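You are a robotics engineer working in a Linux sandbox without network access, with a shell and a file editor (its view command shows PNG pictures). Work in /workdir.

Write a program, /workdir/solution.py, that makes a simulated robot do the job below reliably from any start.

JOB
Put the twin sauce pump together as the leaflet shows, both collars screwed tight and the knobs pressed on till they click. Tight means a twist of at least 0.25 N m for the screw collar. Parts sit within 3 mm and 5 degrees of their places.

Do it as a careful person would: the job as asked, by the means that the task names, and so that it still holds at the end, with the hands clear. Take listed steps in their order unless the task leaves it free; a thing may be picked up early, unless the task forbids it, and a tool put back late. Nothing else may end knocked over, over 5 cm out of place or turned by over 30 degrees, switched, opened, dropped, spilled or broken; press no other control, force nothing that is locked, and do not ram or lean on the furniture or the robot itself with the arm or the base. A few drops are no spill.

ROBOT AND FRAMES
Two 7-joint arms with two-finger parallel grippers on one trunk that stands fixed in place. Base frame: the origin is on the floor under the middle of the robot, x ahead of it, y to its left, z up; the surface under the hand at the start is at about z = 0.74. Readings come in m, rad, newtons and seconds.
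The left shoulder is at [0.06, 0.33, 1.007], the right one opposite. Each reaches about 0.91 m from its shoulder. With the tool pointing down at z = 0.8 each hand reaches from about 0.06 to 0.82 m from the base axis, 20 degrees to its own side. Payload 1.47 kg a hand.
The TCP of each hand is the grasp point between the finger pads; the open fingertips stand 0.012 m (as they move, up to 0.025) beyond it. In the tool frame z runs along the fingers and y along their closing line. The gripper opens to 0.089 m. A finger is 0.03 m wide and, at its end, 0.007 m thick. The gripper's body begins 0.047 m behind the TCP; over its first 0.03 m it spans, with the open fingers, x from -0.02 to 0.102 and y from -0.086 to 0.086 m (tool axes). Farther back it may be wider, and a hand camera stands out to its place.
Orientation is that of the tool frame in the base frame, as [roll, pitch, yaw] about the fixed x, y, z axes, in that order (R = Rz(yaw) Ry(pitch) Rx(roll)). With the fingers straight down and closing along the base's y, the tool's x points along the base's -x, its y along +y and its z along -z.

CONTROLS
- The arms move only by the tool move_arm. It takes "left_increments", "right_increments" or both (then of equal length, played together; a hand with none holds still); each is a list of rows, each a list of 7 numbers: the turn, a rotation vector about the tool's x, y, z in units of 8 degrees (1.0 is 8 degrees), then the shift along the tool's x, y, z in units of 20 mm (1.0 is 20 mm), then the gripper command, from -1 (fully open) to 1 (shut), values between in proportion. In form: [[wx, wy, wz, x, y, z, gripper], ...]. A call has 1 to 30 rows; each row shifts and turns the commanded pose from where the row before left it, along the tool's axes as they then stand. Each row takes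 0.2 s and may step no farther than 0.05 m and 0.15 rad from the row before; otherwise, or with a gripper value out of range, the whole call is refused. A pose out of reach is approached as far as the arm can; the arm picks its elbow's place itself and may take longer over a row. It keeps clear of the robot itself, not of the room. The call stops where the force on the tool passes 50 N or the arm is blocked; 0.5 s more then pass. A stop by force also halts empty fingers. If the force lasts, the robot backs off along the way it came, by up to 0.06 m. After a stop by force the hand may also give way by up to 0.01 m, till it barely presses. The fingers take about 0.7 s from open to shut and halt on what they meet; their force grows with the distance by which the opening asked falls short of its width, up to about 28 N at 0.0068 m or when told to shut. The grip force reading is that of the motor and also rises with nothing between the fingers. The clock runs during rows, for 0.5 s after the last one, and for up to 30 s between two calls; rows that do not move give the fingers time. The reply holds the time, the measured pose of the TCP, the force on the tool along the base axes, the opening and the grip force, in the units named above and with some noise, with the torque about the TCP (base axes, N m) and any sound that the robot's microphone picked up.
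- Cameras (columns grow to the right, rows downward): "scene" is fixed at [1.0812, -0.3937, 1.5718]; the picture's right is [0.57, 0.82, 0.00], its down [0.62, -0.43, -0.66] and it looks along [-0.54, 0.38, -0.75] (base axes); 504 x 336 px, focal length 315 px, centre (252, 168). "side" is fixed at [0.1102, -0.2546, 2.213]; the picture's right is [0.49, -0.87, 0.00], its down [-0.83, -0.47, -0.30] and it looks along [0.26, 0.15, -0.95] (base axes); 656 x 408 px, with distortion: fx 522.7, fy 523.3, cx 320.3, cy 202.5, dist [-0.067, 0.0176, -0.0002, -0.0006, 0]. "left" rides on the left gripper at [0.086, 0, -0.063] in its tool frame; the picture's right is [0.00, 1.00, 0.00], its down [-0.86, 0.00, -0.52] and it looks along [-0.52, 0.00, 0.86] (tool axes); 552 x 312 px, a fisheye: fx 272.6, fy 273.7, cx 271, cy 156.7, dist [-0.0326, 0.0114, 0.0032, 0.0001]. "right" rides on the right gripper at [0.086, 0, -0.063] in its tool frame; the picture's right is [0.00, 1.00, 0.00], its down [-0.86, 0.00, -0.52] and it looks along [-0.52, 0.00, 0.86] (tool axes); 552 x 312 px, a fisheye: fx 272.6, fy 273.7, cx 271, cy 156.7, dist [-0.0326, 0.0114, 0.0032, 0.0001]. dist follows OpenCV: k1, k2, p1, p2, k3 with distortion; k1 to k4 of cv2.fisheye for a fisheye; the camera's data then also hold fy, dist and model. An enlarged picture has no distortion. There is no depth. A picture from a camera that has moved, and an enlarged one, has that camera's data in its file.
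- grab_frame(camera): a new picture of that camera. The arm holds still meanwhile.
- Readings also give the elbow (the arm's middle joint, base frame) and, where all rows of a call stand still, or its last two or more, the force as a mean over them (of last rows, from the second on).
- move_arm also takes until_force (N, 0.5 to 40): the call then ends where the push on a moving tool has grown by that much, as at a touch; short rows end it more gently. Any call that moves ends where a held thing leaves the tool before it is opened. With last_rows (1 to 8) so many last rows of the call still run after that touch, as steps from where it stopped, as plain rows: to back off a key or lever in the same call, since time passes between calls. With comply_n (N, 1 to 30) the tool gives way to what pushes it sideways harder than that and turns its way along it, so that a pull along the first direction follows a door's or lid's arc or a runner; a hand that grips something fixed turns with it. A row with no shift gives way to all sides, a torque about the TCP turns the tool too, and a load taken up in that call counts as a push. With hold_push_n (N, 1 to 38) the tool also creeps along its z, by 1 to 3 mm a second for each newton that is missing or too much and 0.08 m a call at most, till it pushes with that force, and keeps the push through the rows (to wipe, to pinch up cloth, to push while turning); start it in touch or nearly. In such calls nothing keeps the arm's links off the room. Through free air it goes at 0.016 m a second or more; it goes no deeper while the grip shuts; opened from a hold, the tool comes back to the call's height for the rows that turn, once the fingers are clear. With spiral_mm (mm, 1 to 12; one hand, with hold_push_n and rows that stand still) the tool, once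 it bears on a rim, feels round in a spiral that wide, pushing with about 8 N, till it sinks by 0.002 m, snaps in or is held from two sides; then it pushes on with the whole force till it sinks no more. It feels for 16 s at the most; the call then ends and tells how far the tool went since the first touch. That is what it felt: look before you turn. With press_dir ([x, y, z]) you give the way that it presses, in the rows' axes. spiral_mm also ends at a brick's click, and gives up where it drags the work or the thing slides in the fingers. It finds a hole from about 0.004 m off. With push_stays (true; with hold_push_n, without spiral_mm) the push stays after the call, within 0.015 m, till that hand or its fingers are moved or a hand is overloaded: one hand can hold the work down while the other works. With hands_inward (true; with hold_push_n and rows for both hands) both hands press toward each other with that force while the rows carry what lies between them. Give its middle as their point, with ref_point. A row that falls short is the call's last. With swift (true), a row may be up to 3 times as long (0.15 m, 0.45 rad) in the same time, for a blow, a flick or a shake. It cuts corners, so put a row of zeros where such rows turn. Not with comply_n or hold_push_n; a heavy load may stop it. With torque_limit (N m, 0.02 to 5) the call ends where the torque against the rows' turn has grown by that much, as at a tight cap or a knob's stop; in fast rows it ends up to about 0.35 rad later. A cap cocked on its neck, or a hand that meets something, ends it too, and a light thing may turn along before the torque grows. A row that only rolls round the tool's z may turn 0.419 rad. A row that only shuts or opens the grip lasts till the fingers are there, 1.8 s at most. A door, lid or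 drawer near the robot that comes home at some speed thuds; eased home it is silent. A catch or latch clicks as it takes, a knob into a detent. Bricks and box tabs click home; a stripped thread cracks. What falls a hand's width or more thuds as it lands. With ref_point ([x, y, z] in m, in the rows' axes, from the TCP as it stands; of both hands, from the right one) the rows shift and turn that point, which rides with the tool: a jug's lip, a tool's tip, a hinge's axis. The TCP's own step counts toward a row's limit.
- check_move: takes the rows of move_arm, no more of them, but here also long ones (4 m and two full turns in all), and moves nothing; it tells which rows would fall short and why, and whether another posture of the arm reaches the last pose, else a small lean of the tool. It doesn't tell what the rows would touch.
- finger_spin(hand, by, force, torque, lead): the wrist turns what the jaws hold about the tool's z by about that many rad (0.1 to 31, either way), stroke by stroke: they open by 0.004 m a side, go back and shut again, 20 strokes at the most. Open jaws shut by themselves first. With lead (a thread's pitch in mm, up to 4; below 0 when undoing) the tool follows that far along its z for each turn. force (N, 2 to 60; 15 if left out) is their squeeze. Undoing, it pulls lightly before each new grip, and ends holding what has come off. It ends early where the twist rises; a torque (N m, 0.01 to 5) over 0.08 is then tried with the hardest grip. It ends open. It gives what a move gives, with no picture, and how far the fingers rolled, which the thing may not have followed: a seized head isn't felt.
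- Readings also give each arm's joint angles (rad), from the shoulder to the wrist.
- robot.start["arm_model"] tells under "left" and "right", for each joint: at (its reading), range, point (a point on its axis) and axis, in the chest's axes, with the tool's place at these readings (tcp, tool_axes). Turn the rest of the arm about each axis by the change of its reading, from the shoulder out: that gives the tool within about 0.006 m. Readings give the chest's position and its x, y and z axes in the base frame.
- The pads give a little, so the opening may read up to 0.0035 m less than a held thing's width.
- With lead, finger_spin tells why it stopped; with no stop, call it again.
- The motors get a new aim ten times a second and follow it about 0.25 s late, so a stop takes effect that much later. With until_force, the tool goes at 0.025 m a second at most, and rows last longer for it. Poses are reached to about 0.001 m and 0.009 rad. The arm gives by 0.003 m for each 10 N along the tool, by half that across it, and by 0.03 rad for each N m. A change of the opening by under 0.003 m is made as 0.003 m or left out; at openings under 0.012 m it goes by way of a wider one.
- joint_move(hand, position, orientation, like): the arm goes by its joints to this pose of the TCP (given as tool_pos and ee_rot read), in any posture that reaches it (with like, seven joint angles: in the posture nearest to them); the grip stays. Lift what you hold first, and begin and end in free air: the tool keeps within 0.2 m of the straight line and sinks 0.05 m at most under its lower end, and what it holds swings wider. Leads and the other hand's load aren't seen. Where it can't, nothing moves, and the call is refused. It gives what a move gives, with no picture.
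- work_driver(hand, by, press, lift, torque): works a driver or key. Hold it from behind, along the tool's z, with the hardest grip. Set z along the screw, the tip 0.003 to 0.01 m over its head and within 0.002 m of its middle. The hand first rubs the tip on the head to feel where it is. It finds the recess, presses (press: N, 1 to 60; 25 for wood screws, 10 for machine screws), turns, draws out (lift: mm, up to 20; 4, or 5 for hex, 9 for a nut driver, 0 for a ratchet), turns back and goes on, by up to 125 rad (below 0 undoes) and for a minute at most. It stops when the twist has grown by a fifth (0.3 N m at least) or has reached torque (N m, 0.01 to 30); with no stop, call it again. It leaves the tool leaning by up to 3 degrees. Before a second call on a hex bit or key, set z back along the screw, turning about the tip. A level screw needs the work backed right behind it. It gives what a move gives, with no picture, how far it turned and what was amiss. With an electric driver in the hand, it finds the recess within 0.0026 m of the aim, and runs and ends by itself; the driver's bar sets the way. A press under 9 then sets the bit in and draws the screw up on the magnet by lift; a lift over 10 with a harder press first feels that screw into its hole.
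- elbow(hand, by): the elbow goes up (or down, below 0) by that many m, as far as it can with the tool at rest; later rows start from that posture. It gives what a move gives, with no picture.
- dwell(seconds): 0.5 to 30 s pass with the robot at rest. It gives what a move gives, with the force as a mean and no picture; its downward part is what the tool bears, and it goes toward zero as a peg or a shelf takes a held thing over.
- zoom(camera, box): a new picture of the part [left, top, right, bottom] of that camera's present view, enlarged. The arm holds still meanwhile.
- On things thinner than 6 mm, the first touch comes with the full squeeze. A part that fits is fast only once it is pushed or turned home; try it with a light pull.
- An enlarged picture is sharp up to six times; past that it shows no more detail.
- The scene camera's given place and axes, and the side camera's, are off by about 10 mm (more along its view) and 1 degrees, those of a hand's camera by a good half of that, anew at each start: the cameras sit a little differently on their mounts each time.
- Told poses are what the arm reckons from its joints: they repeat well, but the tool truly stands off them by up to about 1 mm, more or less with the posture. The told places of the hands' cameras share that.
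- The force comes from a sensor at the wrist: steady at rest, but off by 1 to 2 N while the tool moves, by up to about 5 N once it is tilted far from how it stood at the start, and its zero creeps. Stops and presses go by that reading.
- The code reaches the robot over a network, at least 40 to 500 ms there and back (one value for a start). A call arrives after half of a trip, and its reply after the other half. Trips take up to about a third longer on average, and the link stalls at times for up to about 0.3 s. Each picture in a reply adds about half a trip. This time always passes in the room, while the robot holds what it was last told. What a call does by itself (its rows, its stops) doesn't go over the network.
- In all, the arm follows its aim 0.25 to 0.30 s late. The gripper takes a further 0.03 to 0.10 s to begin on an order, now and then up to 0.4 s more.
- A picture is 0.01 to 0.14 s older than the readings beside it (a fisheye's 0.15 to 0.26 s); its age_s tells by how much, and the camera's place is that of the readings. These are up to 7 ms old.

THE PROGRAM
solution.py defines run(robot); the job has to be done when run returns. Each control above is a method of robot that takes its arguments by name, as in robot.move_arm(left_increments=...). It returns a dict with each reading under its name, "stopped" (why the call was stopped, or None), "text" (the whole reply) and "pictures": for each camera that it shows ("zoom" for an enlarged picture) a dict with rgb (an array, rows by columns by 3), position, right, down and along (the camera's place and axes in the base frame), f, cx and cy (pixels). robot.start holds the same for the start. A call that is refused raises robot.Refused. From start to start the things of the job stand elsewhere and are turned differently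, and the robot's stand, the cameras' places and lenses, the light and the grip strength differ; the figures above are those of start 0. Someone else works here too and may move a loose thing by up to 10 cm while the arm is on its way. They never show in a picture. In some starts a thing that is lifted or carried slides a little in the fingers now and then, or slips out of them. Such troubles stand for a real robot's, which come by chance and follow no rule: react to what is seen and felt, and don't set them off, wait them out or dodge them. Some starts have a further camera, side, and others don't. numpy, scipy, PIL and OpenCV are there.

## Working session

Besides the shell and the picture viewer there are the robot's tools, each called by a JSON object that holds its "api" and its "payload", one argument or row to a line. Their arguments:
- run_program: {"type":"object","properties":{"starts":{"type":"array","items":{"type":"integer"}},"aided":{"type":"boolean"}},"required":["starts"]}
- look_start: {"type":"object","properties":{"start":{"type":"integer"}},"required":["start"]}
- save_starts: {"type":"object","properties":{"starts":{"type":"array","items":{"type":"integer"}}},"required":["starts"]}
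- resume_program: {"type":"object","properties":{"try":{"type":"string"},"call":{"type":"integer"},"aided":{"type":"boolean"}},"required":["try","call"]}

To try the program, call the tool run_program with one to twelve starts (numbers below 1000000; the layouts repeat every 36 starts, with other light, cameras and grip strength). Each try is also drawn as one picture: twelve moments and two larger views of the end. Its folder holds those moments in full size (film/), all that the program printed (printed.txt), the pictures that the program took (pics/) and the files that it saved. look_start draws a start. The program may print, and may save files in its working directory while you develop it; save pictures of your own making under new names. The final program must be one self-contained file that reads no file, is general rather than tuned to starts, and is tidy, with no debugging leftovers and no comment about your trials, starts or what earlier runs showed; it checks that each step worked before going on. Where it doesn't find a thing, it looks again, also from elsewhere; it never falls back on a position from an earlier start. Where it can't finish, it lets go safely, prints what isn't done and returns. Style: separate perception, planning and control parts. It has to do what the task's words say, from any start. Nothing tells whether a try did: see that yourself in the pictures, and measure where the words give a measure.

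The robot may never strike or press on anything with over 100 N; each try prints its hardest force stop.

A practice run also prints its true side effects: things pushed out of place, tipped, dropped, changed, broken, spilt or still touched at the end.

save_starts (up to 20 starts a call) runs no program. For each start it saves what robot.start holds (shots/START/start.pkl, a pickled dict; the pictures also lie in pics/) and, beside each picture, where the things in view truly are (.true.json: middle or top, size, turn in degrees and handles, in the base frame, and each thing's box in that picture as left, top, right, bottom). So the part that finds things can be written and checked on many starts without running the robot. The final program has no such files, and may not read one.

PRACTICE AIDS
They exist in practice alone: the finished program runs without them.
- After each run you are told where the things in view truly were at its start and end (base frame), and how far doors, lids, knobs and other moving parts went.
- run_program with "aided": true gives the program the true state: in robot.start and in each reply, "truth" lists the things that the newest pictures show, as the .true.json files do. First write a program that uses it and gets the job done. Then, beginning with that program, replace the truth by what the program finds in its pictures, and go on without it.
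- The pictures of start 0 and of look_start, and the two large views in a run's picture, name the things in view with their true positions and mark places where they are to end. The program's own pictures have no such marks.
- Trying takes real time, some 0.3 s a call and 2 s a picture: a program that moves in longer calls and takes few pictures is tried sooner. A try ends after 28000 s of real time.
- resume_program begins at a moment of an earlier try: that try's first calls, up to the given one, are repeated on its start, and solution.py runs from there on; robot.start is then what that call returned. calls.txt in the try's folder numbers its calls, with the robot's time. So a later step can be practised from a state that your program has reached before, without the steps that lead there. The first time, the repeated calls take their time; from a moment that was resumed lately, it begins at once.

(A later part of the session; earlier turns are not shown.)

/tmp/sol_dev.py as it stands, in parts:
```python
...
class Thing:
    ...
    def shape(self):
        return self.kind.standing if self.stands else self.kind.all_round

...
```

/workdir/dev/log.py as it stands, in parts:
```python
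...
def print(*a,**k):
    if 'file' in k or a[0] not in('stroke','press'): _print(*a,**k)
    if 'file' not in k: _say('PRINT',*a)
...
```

{"api": "run_program", "payload": {
  "starts": [1001,1002,1003,1004,1005,1006,1007,1008,1009,1010,1011,1012]
}}

```text
start 1001: the program ran to its end; ended at 1060 s after 504 calls; force stops 0; side effects: none; picture: runs/031_start1001/film.png
truly, at the start (base frame, m): pump stand middle [0.544, -0.04, 0.762], turned -94.0 degrees; drip tray middle [0.331, -0.028, 0.749], turned -86.0 degrees; red tub middle [0.562, -0.256, 0.787], turned -99.0 degrees; spout lid middle [0.569, 0.357, 0.756], turned 0.0 degrees; pump barrel middle [0.747, 0.264, 0.794], turned 120.0 degrees; valve ball middle [0.307, 0.127, 0.768], turned -91.0 degrees; spring middle [0.474, 0.432, 0.758], turned 21.0 degrees; plunger middle [0.444, 0.24, 0.777], turned 129.0 degrees; brown tub middle [0.583, 0.182, 0.787], turned 49.0 degrees; spout lid middle [0.508, -0.471, 0.756], turned -44.0 degrees; pump barrel middle [0.379, -0.44, 0.794], turned -142.0 degrees; valve ball middle [0.367, -0.166, 0.768], turned -91.0 degrees; spring middle [0.295, -0.199, 0.758], turned -46.0 degrees; plunger middle [0.483, -0.298, 0.777], turned -163.0 degrees; screw collar middle [0.428, 0.174, 0.748], turned -103.0 degrees; push knob middle [0.389, 0.34, 0.749], turned 152.0 degrees
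truly, at the end (base frame, m): pump stand middle [0.544, -0.04, 0.762], turned -94.0 degrees; drip tray middle [0.482, -0.034, 0.761], turned 86.0 degrees; red tub middle [0.59, 0.017, 0.799], turned -5.0 degrees; spout lid middle [0.551, -0.102, 0.857], turned -95.0 degrees; pump barrel middle [0.589, 0.017, 0.823], turned -164.0 degrees; valve ball middle [0.584, -0.105, 0.812], turned -177.0 degrees; spring middle [0.584, -0.104, 0.839], turned 0.0 degrees; plunger middle [0.589, 0.018, 0.894], turned 73.0 degrees; brown tub middle [0.583, -0.104, 0.799], turned 86.0 degrees; spout lid middle [0.557, 0.02, 0.857], turned -94.0 degrees; pump barrel middle [0.584, -0.104, 0.823], turned 172.0 degrees; valve ball middle [0.589, 0.018, 0.812], turned -94.0 degrees; spring middle [0.589, 0.018, 0.839], turned -134.0 degrees; plunger middle [0.584, -0.105, 0.894], turned 132.0 degrees; screw collar middle [0.59, 0.017, 0.871], turned 154.0 degrees; push knob middle [0.589, 0.018, 0.932], turned 87.0 degrees
A collar bears a twist of 0.29 N m.
A collar bears a twist of 0.30 N m.
The pump is put together.

start 1002: the program ran to its end; ended at 1267 s after 579 calls; force stops 0; side effects: none; picture: runs/031_start1002/film.png
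truly, at the start (base frame, m): pump stand middle [0.597, 0.044, 0.762], turned -91.0 degrees; drip tray middle [0.427, 0.014, 0.749], turned -83.0 degrees; red tub middle [0.608, -0.165, 0.787], turned -68.0 degrees; spout lid middle [0.702, 0.456, 0.756], turned 59.0 degrees; pump barrel middle [0.563, 0.334, 0.794], turned -130.0 degrees; valve ball middle [0.441, 0.242, 0.768], turned -87.0 degrees; spring middle [0.375, 0.321, 0.758], turned 11.0 degrees; plunger middle [0.382, 0.156, 0.777], turned -163.0 degrees; brown tub middle [0.694, 0.301, 0.787], turned -2.0 degrees; spout lid middle [0.831, -0.371, 0.756], turned 53.0 degrees; pump barrel middle [0.475, -0.411, 0.794], turned 123.0 degrees; valve ball middle [0.435, -0.165, 0.768], turned -90.0 degrees; spring middle [0.679, -0.289, 0.758], turned 30.0 degrees; plunger middle [0.641, -0.415, 0.777], turned -138.0 degrees; screw collar middle [0.518, 0.226, 0.748], turned -160.0 degrees; push knob middle [0.605, 0.252, 0.749], turned -161.0 degrees
truly, at the end (base frame, m): pump stand middle [0.597, 0.044, 0.762], turned -91.0 degrees; drip tray middle [0.534, 0.045, 0.761], turned 89.0 degrees; red tub middle [0.641, 0.103, 0.799], turned 178.0 degrees; spout lid middle [0.608, 0.104, 0.857], turned -91.0 degrees; pump barrel middle [0.641, 0.104, 0.823], turned 164.0 degrees; valve ball middle [0.641, 0.104, 0.812], turned 89.0 degrees; spring middle [0.64, 0.103, 0.839], turned -64.0 degrees; plunger middle [0.64, 0.104, 0.894], turned 106.0 degrees; brown tub middle [0.639, -0.017, 0.799], turned -2.0 degrees; spout lid middle [0.605, -0.017, 0.857], turned -92.0 degrees; pump barrel middle [0.638, -0.017, 0.823], turned 65.0 degrees; valve ball middle [0.638, -0.017, 0.812], turned -92.0 degrees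; spring middle [0.639, -0.017, 0.839], turned -23.0 degrees; plunger middle [0.637, -0.018, 0.894], turned 59.0 degrees; screw collar middle [0.64, 0.103, 0.871], turned 139.0 degrees; push knob middle [0.64, 0.104, 0.932], turned 150.0 degrees
Trouble: a free move was stopped: stopped in row 6 (right hand): the held thing left the tool; the commanded pose is now the measured one
A collar bears a twist of 0.44 N m.
A collar bears a twist of 0.38 N m.
The pump is put together.

start 1003: the program ran to its end; ended at 1057 s after 554 calls; force stops 0; side effects: none; picture: runs/031_start1003/film.png
truly, at the start (base frame, m): pump stand middle [0.625, 0.068, 0.762], turned -172.0 degrees; drip tray middle [0.422, 0.103, 0.749], turned 85.0 degrees; red tub middle [0.682, -0.119, 0.787], turned -84.0 degrees; spout lid middle [0.592, 0.459, 0.756], turned 99.0 degrees; pump barrel middle [0.406, 0.471, 0.794], turned 32.0 degrees; valve ball middle [0.435, 0.261, 0.768], turned -90.0 degrees; spring middle [0.479, 0.424, 0.758], turned -104.0 degrees; plunger middle [0.468, 0.524, 0.777], turned -163.0 degrees; brown tub middle [0.668, 0.293, 0.787], turned -93.0 degrees; spout lid middle [0.801, -0.311, 0.756], turned 5.0 degrees; pump barrel middle [0.497, -0.121, 0.794], turned -25.0 degrees; valve ball middle [0.43, -0.139, 0.768], turned -92.0 degrees; spring middle [0.53, -0.252, 0.758], turned -98.0 degrees; plunger middle [0.393, -0.209, 0.777], turned -48.0 degrees; screw collar middle [0.563, 0.297, 0.748], turned 122.0 degrees; push knob middle [0.802, 0.403, 0.749], turned -25.0 degrees
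truly, at the end (base frame, m): pump stand middle [0.625, 0.068, 0.762], turned -172.0 degrees; drip tray middle [0.617, 0.132, 0.761], turned -173.0 degrees; red tub middle [0.691, 0.034, 0.799], turned -84.0 degrees; spout lid middle [0.687, 0.067, 0.857], turned -173.0 degrees; pump barrel middle [0.572, 0.021, 0.823], turned -135.0 degrees; valve ball middle [0.573, 0.021, 0.812], turned 7.0 degrees; spring middle [0.691, 0.034, 0.839], turned -132.0 degrees; plunger middle [0.69, 0.034, 0.894], turned 83.0 degrees; brown tub middle [0.572, 0.019, 0.799], turned 8.0 degrees; spout lid middle [0.568, 0.053, 0.857], turned -173.0 degrees; pump barrel middle [0.69, 0.034, 0.823], turned -64.0 degrees; valve ball middle [0.691, 0.034, 0.812], turned 161.0 degrees; spring middle [0.572, 0.021, 0.839], turned 33.0 degrees; plunger middle [0.571, 0.021, 0.894], turned 146.0 degrees; screw collar middle [0.691, 0.034, 0.871], turned 9.0 degrees; push knob middle [0.69, 0.034, 0.932], turned -57.0 degrees
Trouble: a free move was stopped: stopped (right hand): the held thing left the tool; the commanded pose is now the measured one
A collar bears a twist of 0.31 N m.
A collar bears a twist of 0.47 N m.
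The pump is put together.

start 1004: the program ran to its end; ended at 996 s after 518 calls; force stops 0; side effects: none; picture: runs/031_start1004/film.png
truly, at the start (base frame, m): pump stand middle [0.578, -0.062, 0.762], turned -92.0 degrees; drip tray middle [0.398, -0.061, 0.749], turned -77.0 degrees; red tub middle [0.655, -0.284, 0.787], turned 40.0 degrees; spout lid middle [0.694, 0.335, 0.756], turned 128.0 degrees; pump barrel middle [0.335, 0.177, 0.794], turned -97.0 degrees; valve ball middle [0.385, 0.111, 0.768], turned -90.0 degrees; spring middle [0.446, 0.371, 0.758], turned -39.0 degrees; plunger middle [0.551, 0.247, 0.777], turned -120.0 degrees; brown tub middle [0.7, 0.158, 0.787], turned -76.0 degrees; spout lid middle [0.619, -0.421, 0.756], turned 93.0 degrees; pump barrel middle [0.53, -0.529, 0.794], turned -30.0 degrees; valve ball middle [0.355, -0.265, 0.768], turned -80.0 degrees; spring middle [0.464, -0.366, 0.758], turned -170.0 degrees; plunger middle [0.429, -0.477, 0.777], turned 90.0 degrees; screw collar middle [0.465, 0.12, 0.748], turned 125.0 degrees; push knob middle [0.51, 0.372, 0.749], turned 10.0 degrees
truly, at the end (base frame, m): pump stand middle [0.579, -0.062, 0.762], turned -92.0 degrees; drip tray middle [0.515, -0.06, 0.761], turned 88.0 degrees; red tub middle [0.623, -0.003, 0.799], turned 177.0 degrees; spout lid middle [0.59, -0.002, 0.857], turned -92.0 degrees; pump barrel middle [0.623, -0.004, 0.823], turned 153.0 degrees; valve ball middle [0.621, -0.124, 0.812], turned 87.0 degrees; spring middle [0.623, -0.003, 0.839], turned -129.0 degrees; plunger middle [0.623, -0.004, 0.894], turned 158.0 degrees; brown tub middle [0.62, -0.124, 0.799], turned 178.0 degrees; spout lid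 middle [0.588, -0.122, 0.857], turned -93.0 degrees; pump barrel middle [0.622, -0.123, 0.823], turned -75.0 degrees; valve ball middle [0.623, -0.003, 0.812], turned 96.0 degrees; spring middle [0.621, -0.124, 0.839], turned 134.0 degrees; plunger middle [0.622, -0.123, 0.894], turned 45.0 degrees; screw collar middle [0.623, -0.003, 0.871], turned 22.0 degrees; push knob middle [0.623, -0.004, 0.932], turned -1.0 degrees
A collar bears a twist of 0.38 N m.
A collar bears a twist of 0.30 N m.
The pump is put together.

start 1005: the program ran to its end; ended at 943 s after 512 calls; force stops 0; side effects: none; picture: runs/031_start1005/film.png
truly, at the start (base frame, m): pump stand middle [0.645, -0.078, 0.762], turned -92.0 degrees; drip tray middle [0.413, -0.033, 0.749], turned -86.0 degrees; red tub middle [0.68, -0.304, 0.787], turned -88.0 degrees; spout lid middle [0.651, 0.322, 0.756], turned 169.0 degrees; pump barrel middle [0.441, 0.31, 0.794], turned -62.0 degrees; valve ball middle [0.444, 0.115, 0.768], turned -91.0 degrees; spring middle [0.519, 0.192, 0.758], turned 61.0 degrees; plunger middle [0.383, 0.142, 0.777], turned 171.0 degrees; brown tub middle [0.664, 0.128, 0.787], turned -53.0 degrees; spout lid middle [0.637, -0.422, 0.756], turned -90.0 degrees; pump barrel middle [0.579, -0.534, 0.794], turned 165.0 degrees; valve ball middle [0.451, -0.199, 0.768], turned -80.0 degrees; spring middle [0.485, 0.031, 0.758], turned 169.0 degrees; plunger middle [0.488, -0.459, 0.777], turned -153.0 degrees; screw collar middle [0.521, 0.124, 0.748], turned 95.0 degrees; push knob middle [0.516, 0.358, 0.749], turned 175.0 degrees
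truly, at the end (base frame, m): pump stand middle [0.645, -0.078, 0.762], turned -92.0 degrees; drip tray middle [0.582, -0.076, 0.761], turned 88.0 degrees; red tub middle [0.691, -0.021, 0.799], turned -2.0 degrees; spout lid middle [0.658, -0.019, 0.857], turned -93.0 degrees; pump barrel middle [0.691, -0.02, 0.823], turned 116.0 degrees; valve ball middle [0.692, -0.02, 0.812], turned 37.0 degrees; spring middle [0.688, -0.14, 0.839], turned 43.0 degrees; plunger middle [0.687, -0.14, 0.894], turned 127.0 degrees; brown tub middle [0.686, -0.14, 0.799], turned -2.0 degrees; spout lid middle [0.654, -0.138, 0.857], turned -93.0 degrees; pump barrel middle [0.687, -0.14, 0.823], turned 110.0 degrees; valve ball middle [0.687, -0.139, 0.812], turned -91.0 degrees; spring middle [0.691, -0.019, 0.839], turned 15.0 degrees; plunger middle [0.691, -0.02, 0.894], turned 151.0 degrees; screw collar middle [0.687, -0.14, 0.871], turned -18.0 degrees; push knob middle [0.691, -0.02, 0.932], turned 63.0 degrees
A collar bears a twist of 0.41 N m.
A collar bears a twist of 0.53 N m.
The pump is put together.

start 1006: the program ran to its end; ended at 1078 s after 501 calls; force stops 0; side effects: none; picture: runs/031_start1006/film.png
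truly, at the start (base frame, m): pump stand middle [0.605, -0.041, 0.762], turned -88.0 degrees; drip tray middle [0.449, -0.07, 0.749], turned -87.0 degrees; red tub middle [0.541, -0.347, 0.787], turned 176.0 degrees; spout lid middle [0.684, 0.389, 0.756], turned -121.0 degrees; pump barrel middle [0.448, 0.109, 0.794], turned 48.0 degrees; valve ball middle [0.425, 0.188, 0.768], turned -92.0 degrees; spring middle [0.531, 0.306, 0.758], turned 117.0 degrees; plunger middle [0.459, 0.454, 0.777], turned -9.0 degrees; brown tub middle [0.571, 0.217, 0.787], turned 168.0 degrees; spout lid middle [0.701, -0.477, 0.756], turned 52.0 degrees; pump barrel middle [0.444, -0.438, 0.794], turned -20.0 degrees; valve ball middle [0.435, -0.215, 0.768], turned -90.0 degrees; spring middle [0.619, -0.208, 0.758], turned 137.0 degrees; plunger middle [0.397, -0.291, 0.777], turned 83.0 degrees; screw collar middle [0.531, 0.415, 0.748], turned -95.0 degrees; push knob middle [0.74, 0.215, 0.749], turned -152.0 degrees
truly, at the end (base frame, m): pump stand middle [0.605, -0.041, 0.762], turned -88.0 degrees; drip tray middle [0.542, -0.042, 0.761], turned 92.0 degrees; red tub middle [0.647, 0.019, 0.799], turned -178.0 degrees; spout lid middle [0.614, 0.019, 0.857], turned -89.0 degrees; pump barrel middle [0.646, 0.02, 0.823], turned -64.0 degrees; valve ball middle [0.646, 0.02, 0.812], turned -150.0 degrees; spring middle [0.646, 0.02, 0.839], turned 13.0 degrees; plunger middle [0.646, 0.02, 0.894], turned -9.0 degrees; brown tub middle [0.649, -0.1, 0.799], turned -180.0 degrees; spout lid middle [0.616, -0.101, 0.857], turned -89.0 degrees; pump barrel middle [0.648, -0.101, 0.823], turned -57.0 degrees; valve ball middle [0.647, -0.101, 0.812], turned -90.0 degrees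; spring middle [0.648, -0.102, 0.839], turned 82.0 degrees; plunger middle [0.648, -0.101, 0.895], turned 13.0 degrees; screw collar middle [0.647, 0.019, 0.871], turned 145.0 degrees; push knob middle [0.646, 0.02, 0.932], turned 171.0 degrees
A collar bears a twist of 0.33 N m.
A collar bears a twist of 0.32 N m.
The pump is put together.

start 1007: the program ran to its end; ended at 1017 s after 506 calls; force stops 0; side effects: none; picture: runs/031_start1007/film.png
truly, at the start (base frame, m): pump stand middle [0.602, 0.033, 0.762], turned -94.0 degrees; drip tray middle [0.427, -0.003, 0.749], turned 78.0 degrees; red tub middle [0.567, -0.316, 0.787], turned 15.0 degrees; spout lid middle [0.841, 0.405, 0.756], turned -107.0 degrees; pump barrel middle [0.483, 0.214, 0.794], turned -79.0 degrees; valve ball middle [0.418, 0.256, 0.768], turned -92.0 degrees; spring middle [0.493, 0.292, 0.758], turned 118.0 degrees; plunger middle [0.532, 0.355, 0.777], turned -113.0 degrees; brown tub middle [0.67, 0.238, 0.787], turned -90.0 degrees; spout lid middle [0.767, -0.365, 0.756], turned 131.0 degrees; pump barrel middle [0.515, -0.219, 0.794], turned 13.0 degrees; valve ball middle [0.438, -0.191, 0.768], turned -91.0 degrees; spring middle [0.374, -0.243, 0.758], turned 93.0 degrees; plunger middle [0.488, -0.365, 0.777], turned -7.0 degrees; screw collar middle [0.571, 0.283, 0.748], turned 81.0 degrees; push knob middle [0.687, 0.335, 0.749], turned -106.0 degrees
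truly, at the end (base frame, m): pump stand middle [0.602, 0.033, 0.762], turned -94.0 degrees; drip tray middle [0.539, 0.037, 0.761], turned -94.0 degrees; red tub middle [0.649, 0.089, 0.799], turned -94.0 degrees; spout lid middle [0.616, 0.093, 0.857], turned -94.0 degrees; pump barrel middle [0.649, 0.09, 0.823], turned -167.0 degrees; valve ball middle [0.649, 0.09, 0.812], turned 85.0 degrees; spring middle [0.649, 0.09, 0.839], turned 41.0 degrees; plunger middle [0.648, 0.09, 0.894], turned -176.0 degrees; brown tub middle [0.64, -0.029, 0.799], turned -95.0 degrees; spout lid middle [0.607, -0.027, 0.857], turned -95.0 degrees; pump barrel middle [0.639, -0.03, 0.823], turned -67.0 degrees; valve ball middle [0.639, -0.03, 0.812], turned -95.0 degrees; spring middle [0.64, -0.029, 0.839], turned 23.0 degrees; plunger middle [0.639, -0.03, 0.894], turned -62.0 degrees; screw collar middle [0.649, 0.09, 0.871], turned 18.0 degrees; push knob middle [0.648, 0.09, 0.932], turned -170.0 degrees
A collar bears a twist of 0.40 N m.
A collar bears a twist of 0.35 N m.
The pump is put together.

start 1008: the program ran to its end; ended at 1088 s after 527 calls; force stops 0; side effects: none; picture: runs/031_start1008/film.png
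truly, at the start (base frame, m): pump stand middle [0.576, -0.006, 0.762], turned -88.0 degrees; drip tray middle [0.377, 0.013, 0.749], turned -82.0 degrees; red tub middle [0.592, -0.203, 0.787], turned -93.0 degrees; spout lid middle [0.652, 0.418, 0.756], turned -174.0 degrees; pump barrel middle [0.507, 0.42, 0.794], turned 127.0 degrees; valve ball middle [0.385, 0.211, 0.768], turned -90.0 degrees; spring middle [0.379, 0.467, 0.758], turned -167.0 degrees; plunger middle [0.335, 0.274, 0.777], turned 161.0 degrees; brown tub middle [0.558, 0.19, 0.787], turned -74.0 degrees; spout lid middle [0.638, -0.309, 0.756], turned 89.0 degrees; pump barrel middle [0.754, -0.405, 0.794], turned -5.0 degrees; valve ball middle [0.385, -0.165, 0.768], turned -90.0 degrees; spring middle [0.344, -0.126, 0.758], turned -46.0 degrees; plunger middle [0.503, -0.386, 0.777], turned 109.0 degrees; screw collar middle [0.539, 0.287, 0.748], turned -9.0 degrees; push knob middle [0.471, 0.308, 0.749], turned 17.0 degrees
truly, at the end (base frame, m): pump stand middle [0.576, -0.006, 0.762], turned -88.0 degrees; drip tray middle [0.513, -0.008, 0.761], turned 92.0 degrees; red tub middle [0.617, 0.055, 0.799], turned -89.0 degrees; spout lid middle [0.584, 0.055, 0.857], turned -89.0 degrees; pump barrel middle [0.617, 0.056, 0.823], turned 53.0 degrees; valve ball middle [0.616, 0.055, 0.812], turned 92.0 degrees; spring middle [0.621, -0.064, 0.839], turned -174.0 degrees; plunger middle [0.616, 0.056, 0.894], turned 110.0 degrees; brown tub middle [0.621, -0.064, 0.799], turned 91.0 degrees; spout lid middle [0.588, -0.065, 0.857], turned -89.0 degrees; pump barrel middle [0.62, -0.064, 0.823], turned 90.0 degrees; valve ball middle [0.62, -0.064, 0.812], turned -84.0 degrees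; spring middle [0.616, 0.055, 0.839], turned -133.0 degrees; plunger middle [0.621, -0.064, 0.894], turned 59.0 degrees; screw collar middle [0.616, 0.056, 0.871], turned -66.0 degrees; push knob middle [0.616, 0.056, 0.932], turned -41.0 degrees
A collar bears a twist of 0.30 N m.
A collar bears a twist of 0.35 N m.
The pump is put together.

start 1009: the program ran to its end; ended at 994 s after 504 calls; force stops 0; side effects: none; picture: runs/031_start1009/film.png
truly, at the start (base frame, m): pump stand middle [0.553, -0.01, 0.762], turned -87.0 degrees; drip tray middle [0.372, -0.038, 0.749], turned -84.0 degrees; red tub middle [0.62, -0.25, 0.787], turned -87.0 degrees; spout lid middle [0.678, 0.335, 0.756], turned -70.0 degrees; pump barrel middle [0.394, 0.456, 0.794], turned -12.0 degrees; valve ball middle [0.391, 0.18, 0.768], turned -96.0 degrees; spring middle [0.478, 0.329, 0.758], turned 65.0 degrees; plunger middle [0.347, 0.118, 0.777], turned -5.0 degrees; brown tub middle [0.656, 0.186, 0.787], turned -85.0 degrees; spout lid middle [0.577, -0.445, 0.756], turned -176.0 degrees; pump barrel middle [0.78, -0.333, 0.794], turned 91.0 degrees; valve ball middle [0.392, -0.193, 0.768], turned -90.0 degrees; spring middle [0.339, -0.256, 0.758], turned -122.0 degrees; plunger middle [0.448, -0.426, 0.777], turned 135.0 degrees; screw collar middle [0.487, 0.181, 0.748], turned -83.0 degrees; push knob middle [0.57, 0.165, 0.749], turned 152.0 degrees
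truly, at the end (base frame, m): pump stand middle [0.553, -0.01, 0.762], turned -87.0 degrees; drip tray middle [0.49, -0.014, 0.761], turned 93.0 degrees; red tub middle [0.593, 0.052, 0.799], turned 2.0 degrees; spout lid middle [0.561, 0.05, 0.857], turned -88.0 degrees; pump barrel middle [0.593, 0.051, 0.823], turned 129.0 degrees; valve ball middle [0.593, 0.051, 0.812], turned 101.0 degrees; spring middle [0.594, 0.05, 0.839], turned 11.0 degrees; plunger middle [0.593, 0.051, 0.894], turned -94.0 degrees; brown tub middle [0.6, -0.068, 0.799], turned 93.0 degrees; spout lid middle [0.567, -0.069, 0.857], turned -87.0 degrees; pump barrel middle [0.601, -0.068, 0.823], turned 156.0 degrees; valve ball middle [0.601, -0.068, 0.812], turned -103.0 degrees; spring middle [0.601, -0.067, 0.839], turned 179.0 degrees; plunger middle [0.6, -0.068, 0.894], turned 87.0 degrees; screw collar middle [0.594, 0.051, 0.871], turned -130.0 degrees; push knob middle [0.593, 0.051, 0.932], turned 115.0 degrees
A collar bears a twist of 0.32 N m.
A collar bears a twist of 0.33 N m.
The pump is put together.

start 1010: the program ran to its end; ended at 1020 s after 508 calls; force stops 0; side effects: none; picture: runs/031_start1010/film.png
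truly, at the start (base frame, m): pump stand middle [0.613, -0.005, 0.762], turned -89.0 degrees; drip tray middle [0.435, -0.029, 0.749], turned -77.0 degrees; red tub middle [0.708, -0.25, 0.787], turned -123.0 degrees; spout lid middle [0.622, 0.384, 0.756], turned 0.0 degrees; pump barrel middle [0.503, 0.275, 0.794], turned 23.0 degrees; valve ball middle [0.435, 0.161, 0.768], turned -90.0 degrees; spring middle [0.388, 0.151, 0.758], turned -5.0 degrees; plunger middle [0.511, 0.394, 0.777], turned -103.0 degrees; brown tub middle [0.7, 0.219, 0.787], turned -76.0 degrees; spout lid middle [0.69, -0.411, 0.756], turned -160.0 degrees; pump barrel middle [0.603, -0.216, 0.794], turned 49.0 degrees; valve ball middle [0.4, -0.23, 0.768], turned -88.0 degrees; spring middle [0.473, -0.428, 0.758], turned -36.0 degrees; plunger middle [0.461, -0.335, 0.777], turned 180.0 degrees; screw collar middle [0.517, 0.199, 0.748], turned 42.0 degrees; push knob middle [0.44, 0.392, 0.749], turned -94.0 degrees
truly, at the end (base frame, m): pump stand middle [0.613, -0.005, 0.762], turned -89.0 degrees; drip tray middle [0.551, -0.006, 0.761], turned 91.0 degrees; red tub middle [0.655, 0.057, 0.799], turned -89.0 degrees; spout lid middle [0.622, 0.057, 0.857], turned -89.0 degrees; pump barrel middle [0.656, 0.057, 0.823], turned -93.0 degrees; valve ball middle [0.658, -0.064, 0.812], turned -101.0 degrees; spring middle [0.657, 0.057, 0.839], turned -50.0 degrees; plunger middle [0.655, 0.058, 0.894], turned -164.0 degrees; brown tub middle [0.658, -0.063, 0.799], turned -180.0 degrees; spout lid middle [0.625, -0.064, 0.857], turned -89.0 degrees; pump barrel middle [0.658, -0.064, 0.823], turned -35.0 degrees; valve ball middle [0.655, 0.057, 0.812], turned -89.0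 degrees; spring middle [0.658, -0.064, 0.839], turned -102.0 degrees; plunger middle [0.658, -0.064, 0.894], turned 131.0 degrees; screw collar middle [0.655, 0.058, 0.871], turned -58.0 degrees; push knob middle [0.655, 0.058, 0.932], turned -166.0 degrees
A collar bears a twist of 0.43 N m.
A collar bears a twist of 0.35 N m.
The pump is put together.

start 1011: the program ran to its end; ended at 1086 s after 550 calls; force stops 0; side effects: none; picture: runs/031_start1011/film.png
truly, at the start (base frame, m): pump stand middle [0.579, -0.001, 0.762], turned -88.0 degrees; drip tray middle [0.378, 0.029, 0.749], turned -83.0 degrees; red tub middle [0.668, -0.233, 0.787], turned 8.0 degrees; spout lid middle [0.745, 0.359, 0.756], turned -104.0 degrees; pump barrel middle [0.327, 0.18, 0.794], turned 34.0 degrees; valve ball middle [0.388, 0.171, 0.768], turned -91.0 degrees; spring middle [0.373, 0.387, 0.758], turned 41.0 degrees; plunger middle [0.342, 0.252, 0.777], turned -55.0 degrees; brown tub middle [0.588, 0.233, 0.787], turned -172.0 degrees; spout lid middle [0.701, -0.408, 0.756], turned -153.0 degrees; pump barrel middle [0.538, -0.405, 0.794], turned -102.0 degrees; valve ball middle [0.358, -0.208, 0.768], turned -82.0 degrees; spring middle [0.433, -0.253, 0.758], turned -166.0 degrees; plunger middle [0.478, -0.193, 0.777], turned -146.0 degrees; screw collar middle [0.483, 0.195, 0.748], turned -117.0 degrees; push knob middle [0.717, 0.256, 0.749], turned 132.0 degrees
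truly, at the end (base frame, m): pump stand middle [0.579, -0.001, 0.762], turned -88.0 degrees; drip tray middle [0.515, -0.004, 0.761], turned -88.0 degrees; red tub middle [0.62, 0.06, 0.799], turned -88.0 degrees; spout lid middle [0.588, 0.059, 0.857], turned -88.0 degrees; pump barrel middle [0.621, 0.06, 0.823], turned -93.0 degrees; valve ball middle [0.622, 0.059, 0.812], turned 91.0 degrees; spring middle [0.621, 0.06, 0.839], turned 25.0 degrees; plunger middle [0.621, 0.06, 0.894], turned 148.0 degrees; brown tub middle [0.625, -0.06, 0.799], turned 2.0 degrees; spout lid middle [0.592, -0.061, 0.857], turned -89.0 degrees; pump barrel middle [0.625, -0.061, 0.823], turned -154.0 degrees; valve ball middle [0.626, -0.061, 0.812], turned -90.0 degrees; spring middle [0.626, -0.061, 0.839], turned 133.0 degrees; plunger middle [0.625, -0.061, 0.894], turned 135.0 degrees; screw collar middle [0.621, 0.06, 0.871], turned -165.0 degrees; push knob middle [0.621, 0.06, 0.932], turned 84.0 degrees
Trouble: the drip tray is not where it was
A collar bears a twist of 0.30 N m.
A collar bears a twist of 0.41 N m.
The pump is put together.

start 1012: the program ran to its end; ended at 992 s after 503 calls; force stops 0; side effects: none; picture: runs/031_start1012/film.png
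truly, at the start (base frame, m): pump stand middle [0.645, 0.019, 0.762], turned 88.0 degrees; drip tray middle [0.472, -0.022, 0.749], turned -98.0 degrees; red tub middle [0.622, -0.204, 0.787], turned 145.0 degrees; spout lid middle [0.549, 0.444, 0.756], turned 164.0 degrees; pump barrel middle [0.405, 0.434, 0.794], turned -74.0 degrees; valve ball middle [0.435, 0.211, 0.768], turned -90.0 degrees; spring middle [0.67, 0.329, 0.758], turned 2.0 degrees; plunger middle [0.467, 0.13, 0.777], turned -123.0 degrees; brown tub middle [0.692, 0.24, 0.787], turned 21.0 degrees; spout lid middle [0.637, -0.322, 0.756], turned -90.0 degrees; pump barrel middle [0.374, -0.303, 0.794], turned -37.0 degrees; valve ball middle [0.435, -0.165, 0.768], turned -90.0 degrees; spring middle [0.526, -0.211, 0.758], turned -155.0 degrees; plunger middle [0.421, -0.41, 0.777], turned -97.0 degrees; screw collar middle [0.547, 0.208, 0.748], turned 121.0 degrees; push knob middle [0.865, 0.306, 0.749], turned 13.0 degrees
truly, at the end (base frame, m): pump stand middle [0.645, 0.019, 0.762], turned 88.0 degrees; drip tray middle [0.709, 0.016, 0.761], turned -92.0 degrees; red tub middle [0.601, -0.039, 0.799], turned 176.0 degrees; spout lid middle [0.638, 0.078, 0.857], turned 87.0 degrees; pump barrel middle [0.605, 0.079, 0.823], turned 74.0 degrees; valve ball middle [0.605, 0.078, 0.812], turned -96.0 degrees; spring middle [0.605, 0.078, 0.839], turned 132.0 degrees; plunger middle [0.605, 0.08, 0.894], turned -37.0 degrees; brown tub middle [0.605, 0.08, 0.799], turned 88.0 degrees; spout lid middle [0.633, -0.04, 0.857], turned 87.0 degrees; pump barrel middle [0.601, -0.038, 0.823], turned 83.0 degrees; valve ball middle [0.601, -0.038, 0.812], turned 88.0 degrees; spring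 middle [0.601, -0.038, 0.839], turned -57.0 degrees; plunger middle [0.6, -0.039, 0.894], turned 30.0 degrees; screw collar middle [0.605, 0.08, 0.871], turned 99.0 degrees; push knob middle [0.605, 0.08, 0.932], turned -51.0 degrees
A collar bears a twist of 0.38 N m.
A collar bears a twist of 0.41 N m.
The pump is put together.
```

View /workdir/runs/031_start1002/film.png

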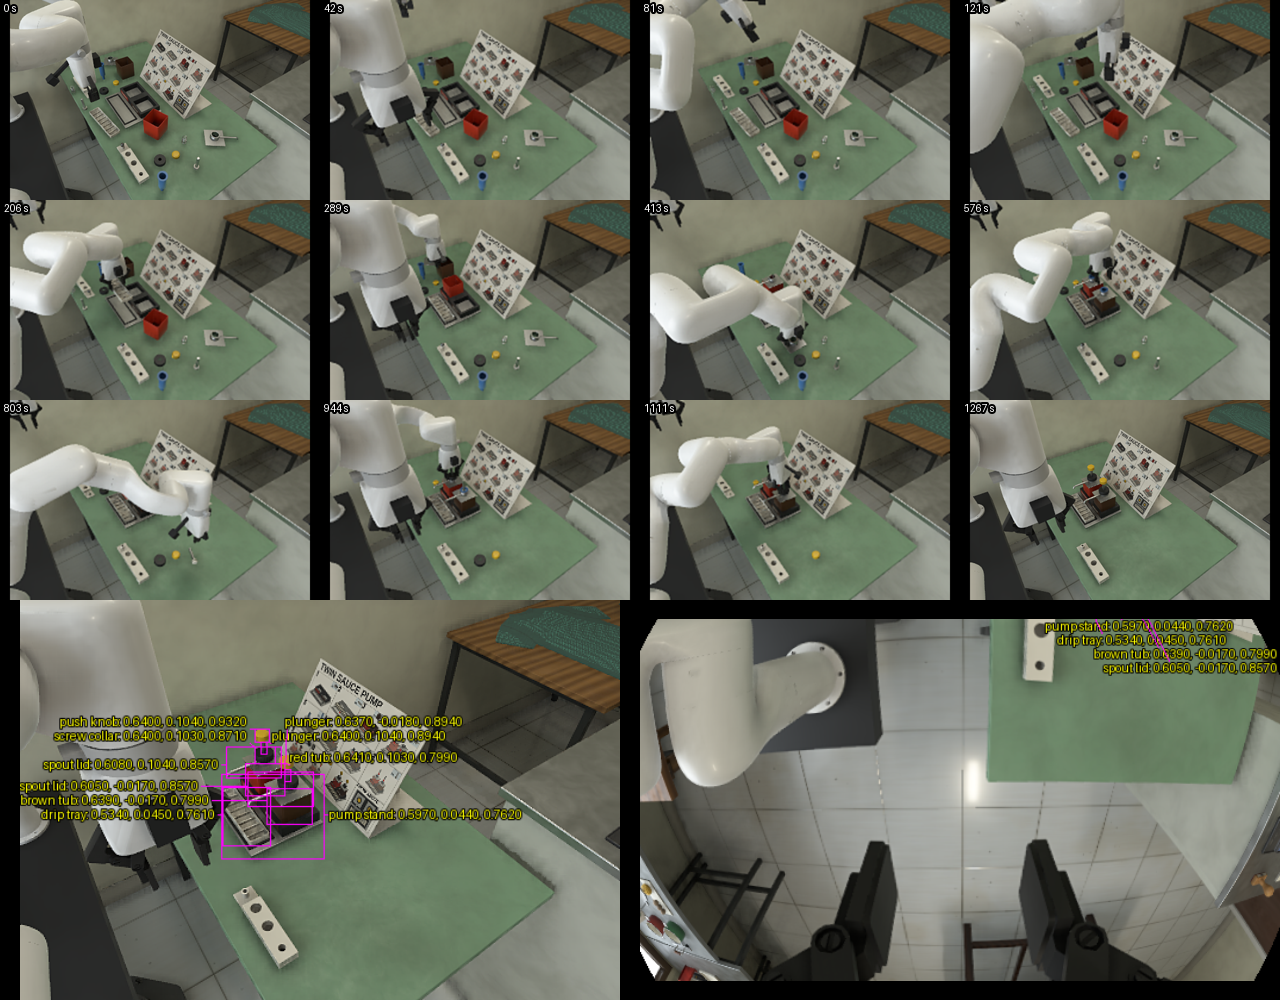

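View /workdir/runs/031_start1003/film.png

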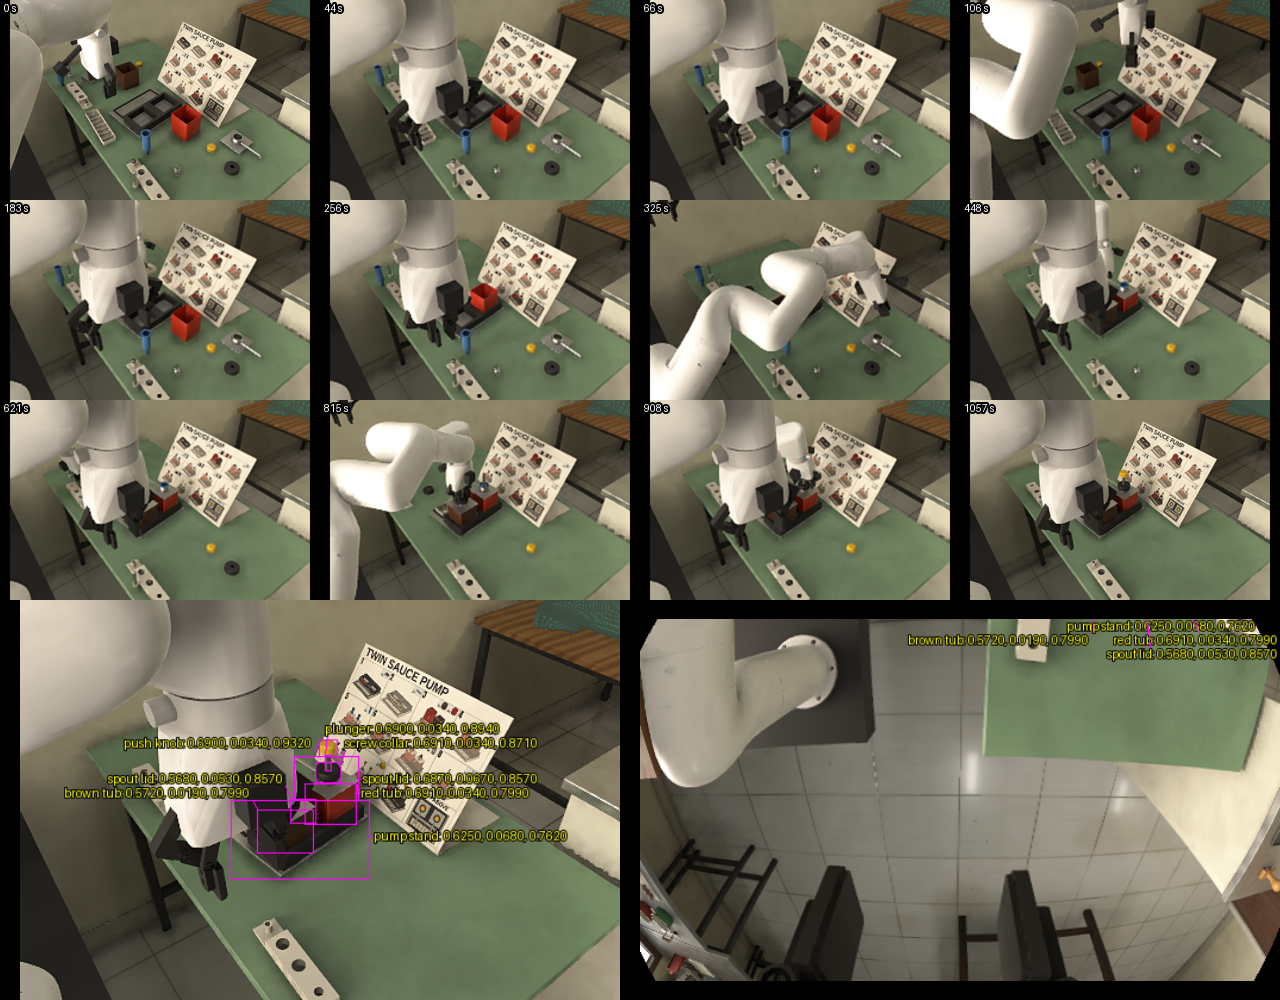

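```bash
cd /workdir/runs; ls 031_start1002 031_start1002/film; for s in 1002 1003 1011; do echo == $s; cat 031_start$s/printed.txt; done; grep -n "held thing" 031_start1002/calls.txt 031_start1003/calls.txt | cut -c1-300
```

```text
031_start1002:
calls.txt
film
film.png
pics
printed.txt
solution.py

031_start1002/film:
00_0s.png
01_42s.png
02_81s.png
03_121s.png
04_206s.png
05_289s.png
06_413s.png
07_576s.png
08_803s.png
09_944s.png
10_1111s.png
11_1267s.png
== 1002
Trouble: a free move was stopped: stopped in row 6 (right hand): the held thing left the tool; the commanded pose is now the measured one
A collar bears a twist of 0.44 N m.
A collar bears a twist of 0.38 N m.
The pump is put together.
== 1003
Trouble: a free move was stopped: stopped (right hand): the held thing left the tool; the commanded pose is now the measured one
A collar bears a twist of 0.31 N m.
A collar bears a twist of 0.47 N m.
The pump is put together.
== 1011
Trouble: the drip tray is not where it was
A collar bears a twist of 0.30 N m.
A collar bears a twist of 0.41 N m.
The pump is put together.
```

```bash
cd /workdir/runs; ls 031_start1003/pics | tail -30; tail -30 031_start1003/calls.txt | cut -c1-220
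```

```text
449_zoom.json
449_zoom.png
456_zoom.json
456_zoom.png
490_zoom.json
490_zoom.png
495_zoom.json
495_zoom.png
499_zoom.json
499_zoom.png
508_zoom.json
508_zoom.png
550_zoom.json
550_zoom.png
554_zoom.json
554_zoom.png
559_zoom.json
559_zoom.png
566_zoom.json
566_zoom.png
579_zoom.json
579_zoom.png
583_zoom.json
583_zoom.png
587_zoom.json
587_zoom.png
594_zoom.json
594_zoom.png
606_zoom.json
606_zoom.png
525 1013.1 s move_arm
526 1013.2 s zoom
527 1017.2 s joint_move
528 1020.5 s joint_move
529 1021.6 s dwell
530 1021.7 s zoom
531 1023.5 s joint_move
532 1024.6 s move_arm
533 1025.5 s move_arm
534 1025.6 s zoom
535 1026.7 s move_arm
536 1029.4 s move_arm
537 1030.5 s move_arm
538 1032.1 s move_arm
539 1033.8 s joint_move
540 1034.9 s dwell
541 1035.0 s zoom
542 1036.3 s move_arm
543 1038.5 s move_arm
544 1042.0 s move_arm
545 1043.4 s move_arm
546 1044.9 s move_arm
547 1046.4 s move_arm
548 1047.8 s move_arm
549 1049.3 s move_arm
550 1050.8 s move_arm
551 1051.8 s move_arm
552 1053.8 s move_arm
553 1054.0 s zoom
554 1057.2 s joint_move
```

```bash
cd /workdir/src; cat n_job.py
```

```text
# ======================================================================================
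# The job
# ======================================================================================

# Yaw, lean and distance of the hand camera.
OVERVIEWS = ((200, 10, 0.5), (100, 0, 0.5), (20, 0, 0.5))
STAND_VIEWS = ((200, 10, 0.42), (270, 0, 0.30), (170, 25, 0.26), (90, -10, 0.26), (20, 0, 0.32))
WIDE_VIEWS = ((-35, 0, 0.48), (40, 0, 0.48), (120, 0, 0.48), (190, 15, 0.48))
NEAR_VIEWS = ((0, 0, 0.36), (80, 0, 0.36), (160, 10, 0.36), (240, 10, 0.36))
FRONT_VIEWS = ((60, 0, 0.42), (160, 0, 0.42))
CLOSE_STANCES = ((0, -5), (85, -5), (170, 0), (255, 0))
OTHER_VIEWS = ((0, 0, 0.42), (80, 0, 0.42), (160, 10, 0.42), (240, 10, 0.42))
PATIENCE = 12  # Tries in one step; one that finds no part or no way counts as three.


def survey(cell):
    """Calibrates both hand cameras on the stand and finds everything on the table."""
    scene, pictures, stands = cell.scene, [], []
    middle = np.array([*scene.table.mean(0), TABLE_HEIGHT + 0.02])
    for side in ("right", "left"):
        cell.park(cell.arms[side])
    for arm in cell.arms.values():
        wide, stand = [], None
        for stance in OVERVIEWS:
            wide += cell.views(arm, middle - 0.04 * AHEAD, 0.32, [stance])
            stand = find_stand(wide[-1], scene.table) if wide else None
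            if stand is not None:
                break
        else:
            raise Trouble("the stand is nowhere to be seen")
        close = cell.views(arm, stand[:3, 3] + 0.02 * UP, 0.15, STAND_VIEWS)
        wide += cell.views(arm, middle + (-0.05, 0.28 * arm.kinematics.outward, 0), 0.34, WIDE_VIEWS)
        wide += cell.views(arm, middle - 0.2 * AHEAD, 0.26, FRONT_VIEWS)
        stands.append(calibrate(arm.camera, stand, close, wide))
        pictures += wide
    cell.park(arm)
    scene.table, scene.height = find_table(pictures, TABLE_HEIGHT), np.mean(stands, 0)[2, 3]
    scene.things.append(Thing(STAND, upright((*np.mean(stands, 0)[:2, 3], scene.height), yaw_of(stands[0])), assembled=True))
    scene.update(pictures)
    for kind in scene.missing():
        look_again(cell, kind)


def look_again(cell, kind, last_seen=None):
    """Looks for a missing thing of the kind: round the place where it was last seen, then all over the table."""
    scene = cell.scene
    middle = np.array([*scene.table.mean(0), scene.height + 0.02])
    spots = [(middle + (x, y, 0), 0.26, OTHER_VIEWS) for x, y in ((-0.05, 0.3), (-0.17, 0), (-0.05, -0.3))]
    if last_seen is not None:
        place = np.array([*last_seen[:2], scene.height + 0.04])
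        spots = [(place, 0.18, NEAR_VIEWS)] + sorted(spots, key=lambda spot: np.linalg.norm(spot[0] - place))
    for target, radius, stances in spots:
        if kind not in scene.missing():
            return
        pictures, known = cell.views(cell.nearer_arm(target), target, radius, stances), scene.all(kind)
        if not pictures:
            continue
        scene.update(pictures)
        for thing in scene.all(kind):
            if thing not in known and kind.bodies:
                examine(cell, thing)
        for thing in scene.glimpses(kind, pictures)[:2] if kind in scene.missing() and kind.bodies else ():
            if kind in scene.missing():
                scene.things.append(thing)
                examine(cell, thing)


def examine(cell, thing):
    """Looks closely, from several sides, whether a part is there and how it lies."""
    radius = thing.kind.radius + 0.015
    stances = [(yaw, lean, max(0.24, 2.6 * radius)) for yaw, lean in CLOSE_STANCES]
    pictures = cell.views(cell.nearer_arm(thing.middle), thing.middle, radius, stances)
    if pictures:
        cell.scene.recognise(thing, pictures)
    else:
        cell.scene.things.remove(thing)


def next_transfer(cell, seats, last_seen):
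    """Plans how to fill one of the seats. A part that has fallen or was moved is found again and taken from where it is."""
    scene, kind = cell.scene, seats[0].kind
    least_support = FAINT_SUPPORT if kind in scene.missing() else CLEAR_SUPPORT
    look_again(cell, kind, last_seen)
    things = scene.loose(kind)
    if not things:
        raise Trouble(f"no {kind.name} was found")
    astray = [thing for thing in things if not thing.stands or thing.position[2] > scene.height + 0.03]
    plan = make_plan(scene, cell.spaces, astray[:1] or things, [seat for seat in seats if seat.kind is kind])
    if plan is None:
        scene.things.remove((astray or things)[0])
        raise Trouble(f"there is no way to bring the {kind.name} to its place")
    return (Transfer if plan.seat else Shift)(cell, plan, least_support)


def fill(cell, seats):
    """Does one step of the leaflet, with new tries after troubles."""
    patience, last_seen = PATIENCE, None
    while empty := [seat for seat in seats if seat.thing is None]:
        if patience <= 0:
            raise Trouble(f"too many tries at the {empty[0].kind.name}")
        transfer = None
        try:
            transfer = next_transfer(cell, empty, last_seen)
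            transfer.run()
            cell.forget_setbacks()
        except Trouble as trouble:
            print(f"Trouble: {trouble}")
            last_seen = transfer.abandon() if transfer else last_seen
            if transfer and transfer.fastened:
                raise
        patience -= 1 if transfer else 3


def run(robot):
    cell, steps = Cell(robot), leaflet_steps(None)
    try:
        survey(cell)
        steps = leaflet_steps(cell.scene.all(STAND)[0])
        for seats in steps:
            fill(cell, seats)
    except Trouble as trouble:
        print(f"Giving up: {trouble}")
    for arm in list(cell.at_work):
        with contextlib.suppress(Trouble):
            cell.park(arm)
    left_over = [seat.kind.name for seats in steps for seat in seats if seat.thing is None]
    print(f"Not done, still to be fitted: {', '.join(left_over)}" if left_over else "The pump is put together.")
```

```bash
mkdir -p /workdir/v; cd /workdir/dev; cat > ends.py <<'E'
import sys,glob,cv2,numpy as np
run=sys.argv[1]
tiles=[];tiles2=[]
for d in sorted(glob.glob(f'/workdir/runs/{run}_start*')):
    z=sorted(glob.glob(d+'/pics/*_zoom.png'))[-1]
    im=cv2.imread(z); im=cv2.resize(im,(420,int(420*im.shape[0]/im.shape[1])))
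    t=np.zeros((320,420,3),np.uint8); h=min(320,im.shape[0]); t[:h]=im[:h]
    cv2.putText(t,d.split('start')[1],(4,18),0,0.6,(0,255,255),2); tiles.append(t)
    f=cv2.imread(sorted(glob.glob(d+'/film/*.png'))[-1])
    print(d,f.shape,cv2.imread(z).shape)
    f=cv2.resize(f,(420,280),interpolation=cv2.INTER_AREA); cv2.putText(f,d.split('start')[1],(4,18),0,0.6,(0,255,255),2); tiles2.append(f)
for name,ts in (('ends_zoom',tiles),('ends_scene',tiles2)):
    while len(ts)%4: ts.append(np.zeros_like(ts[0]))
    cv2.imwrite(f'/workdir/v/{name}_{run}.png',np.vstack([np.hstack(ts[i:i+4]) for i in range(0,len(ts),4)]))
E
python3 ends.py 031
```

```text
/workdir/runs/031_start1001 (400, 640, 3) (552, 552, 3)
/workdir/runs/031_start1002 (400, 640, 3) (552, 552, 3)
/workdir/runs/031_start1003 (400, 640, 3) (552, 552, 3)
/workdir/runs/031_start1004 (400, 640, 3) (552, 552, 3)
/workdir/runs/031_start1005 (400, 640, 3) (552, 552, 3)
/workdir/runs/031_start1006 (400, 640, 3) (552, 552, 3)
/workdir/runs/031_start1007 (400, 640, 3) (552, 552, 3)
/workdir/runs/031_start1008 (400, 640, 3) (552, 552, 3)
/workdir/runs/031_start1009 (400, 640, 3) (552, 552, 3)
/workdir/runs/031_start1010 (400, 640, 3) (552, 552, 3)
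/workdir/runs/031_start1011 (400, 640, 3) (552, 552, 3)
/workdir/runs/031_start1012 (400, 640, 3) (552, 552, 3)
```

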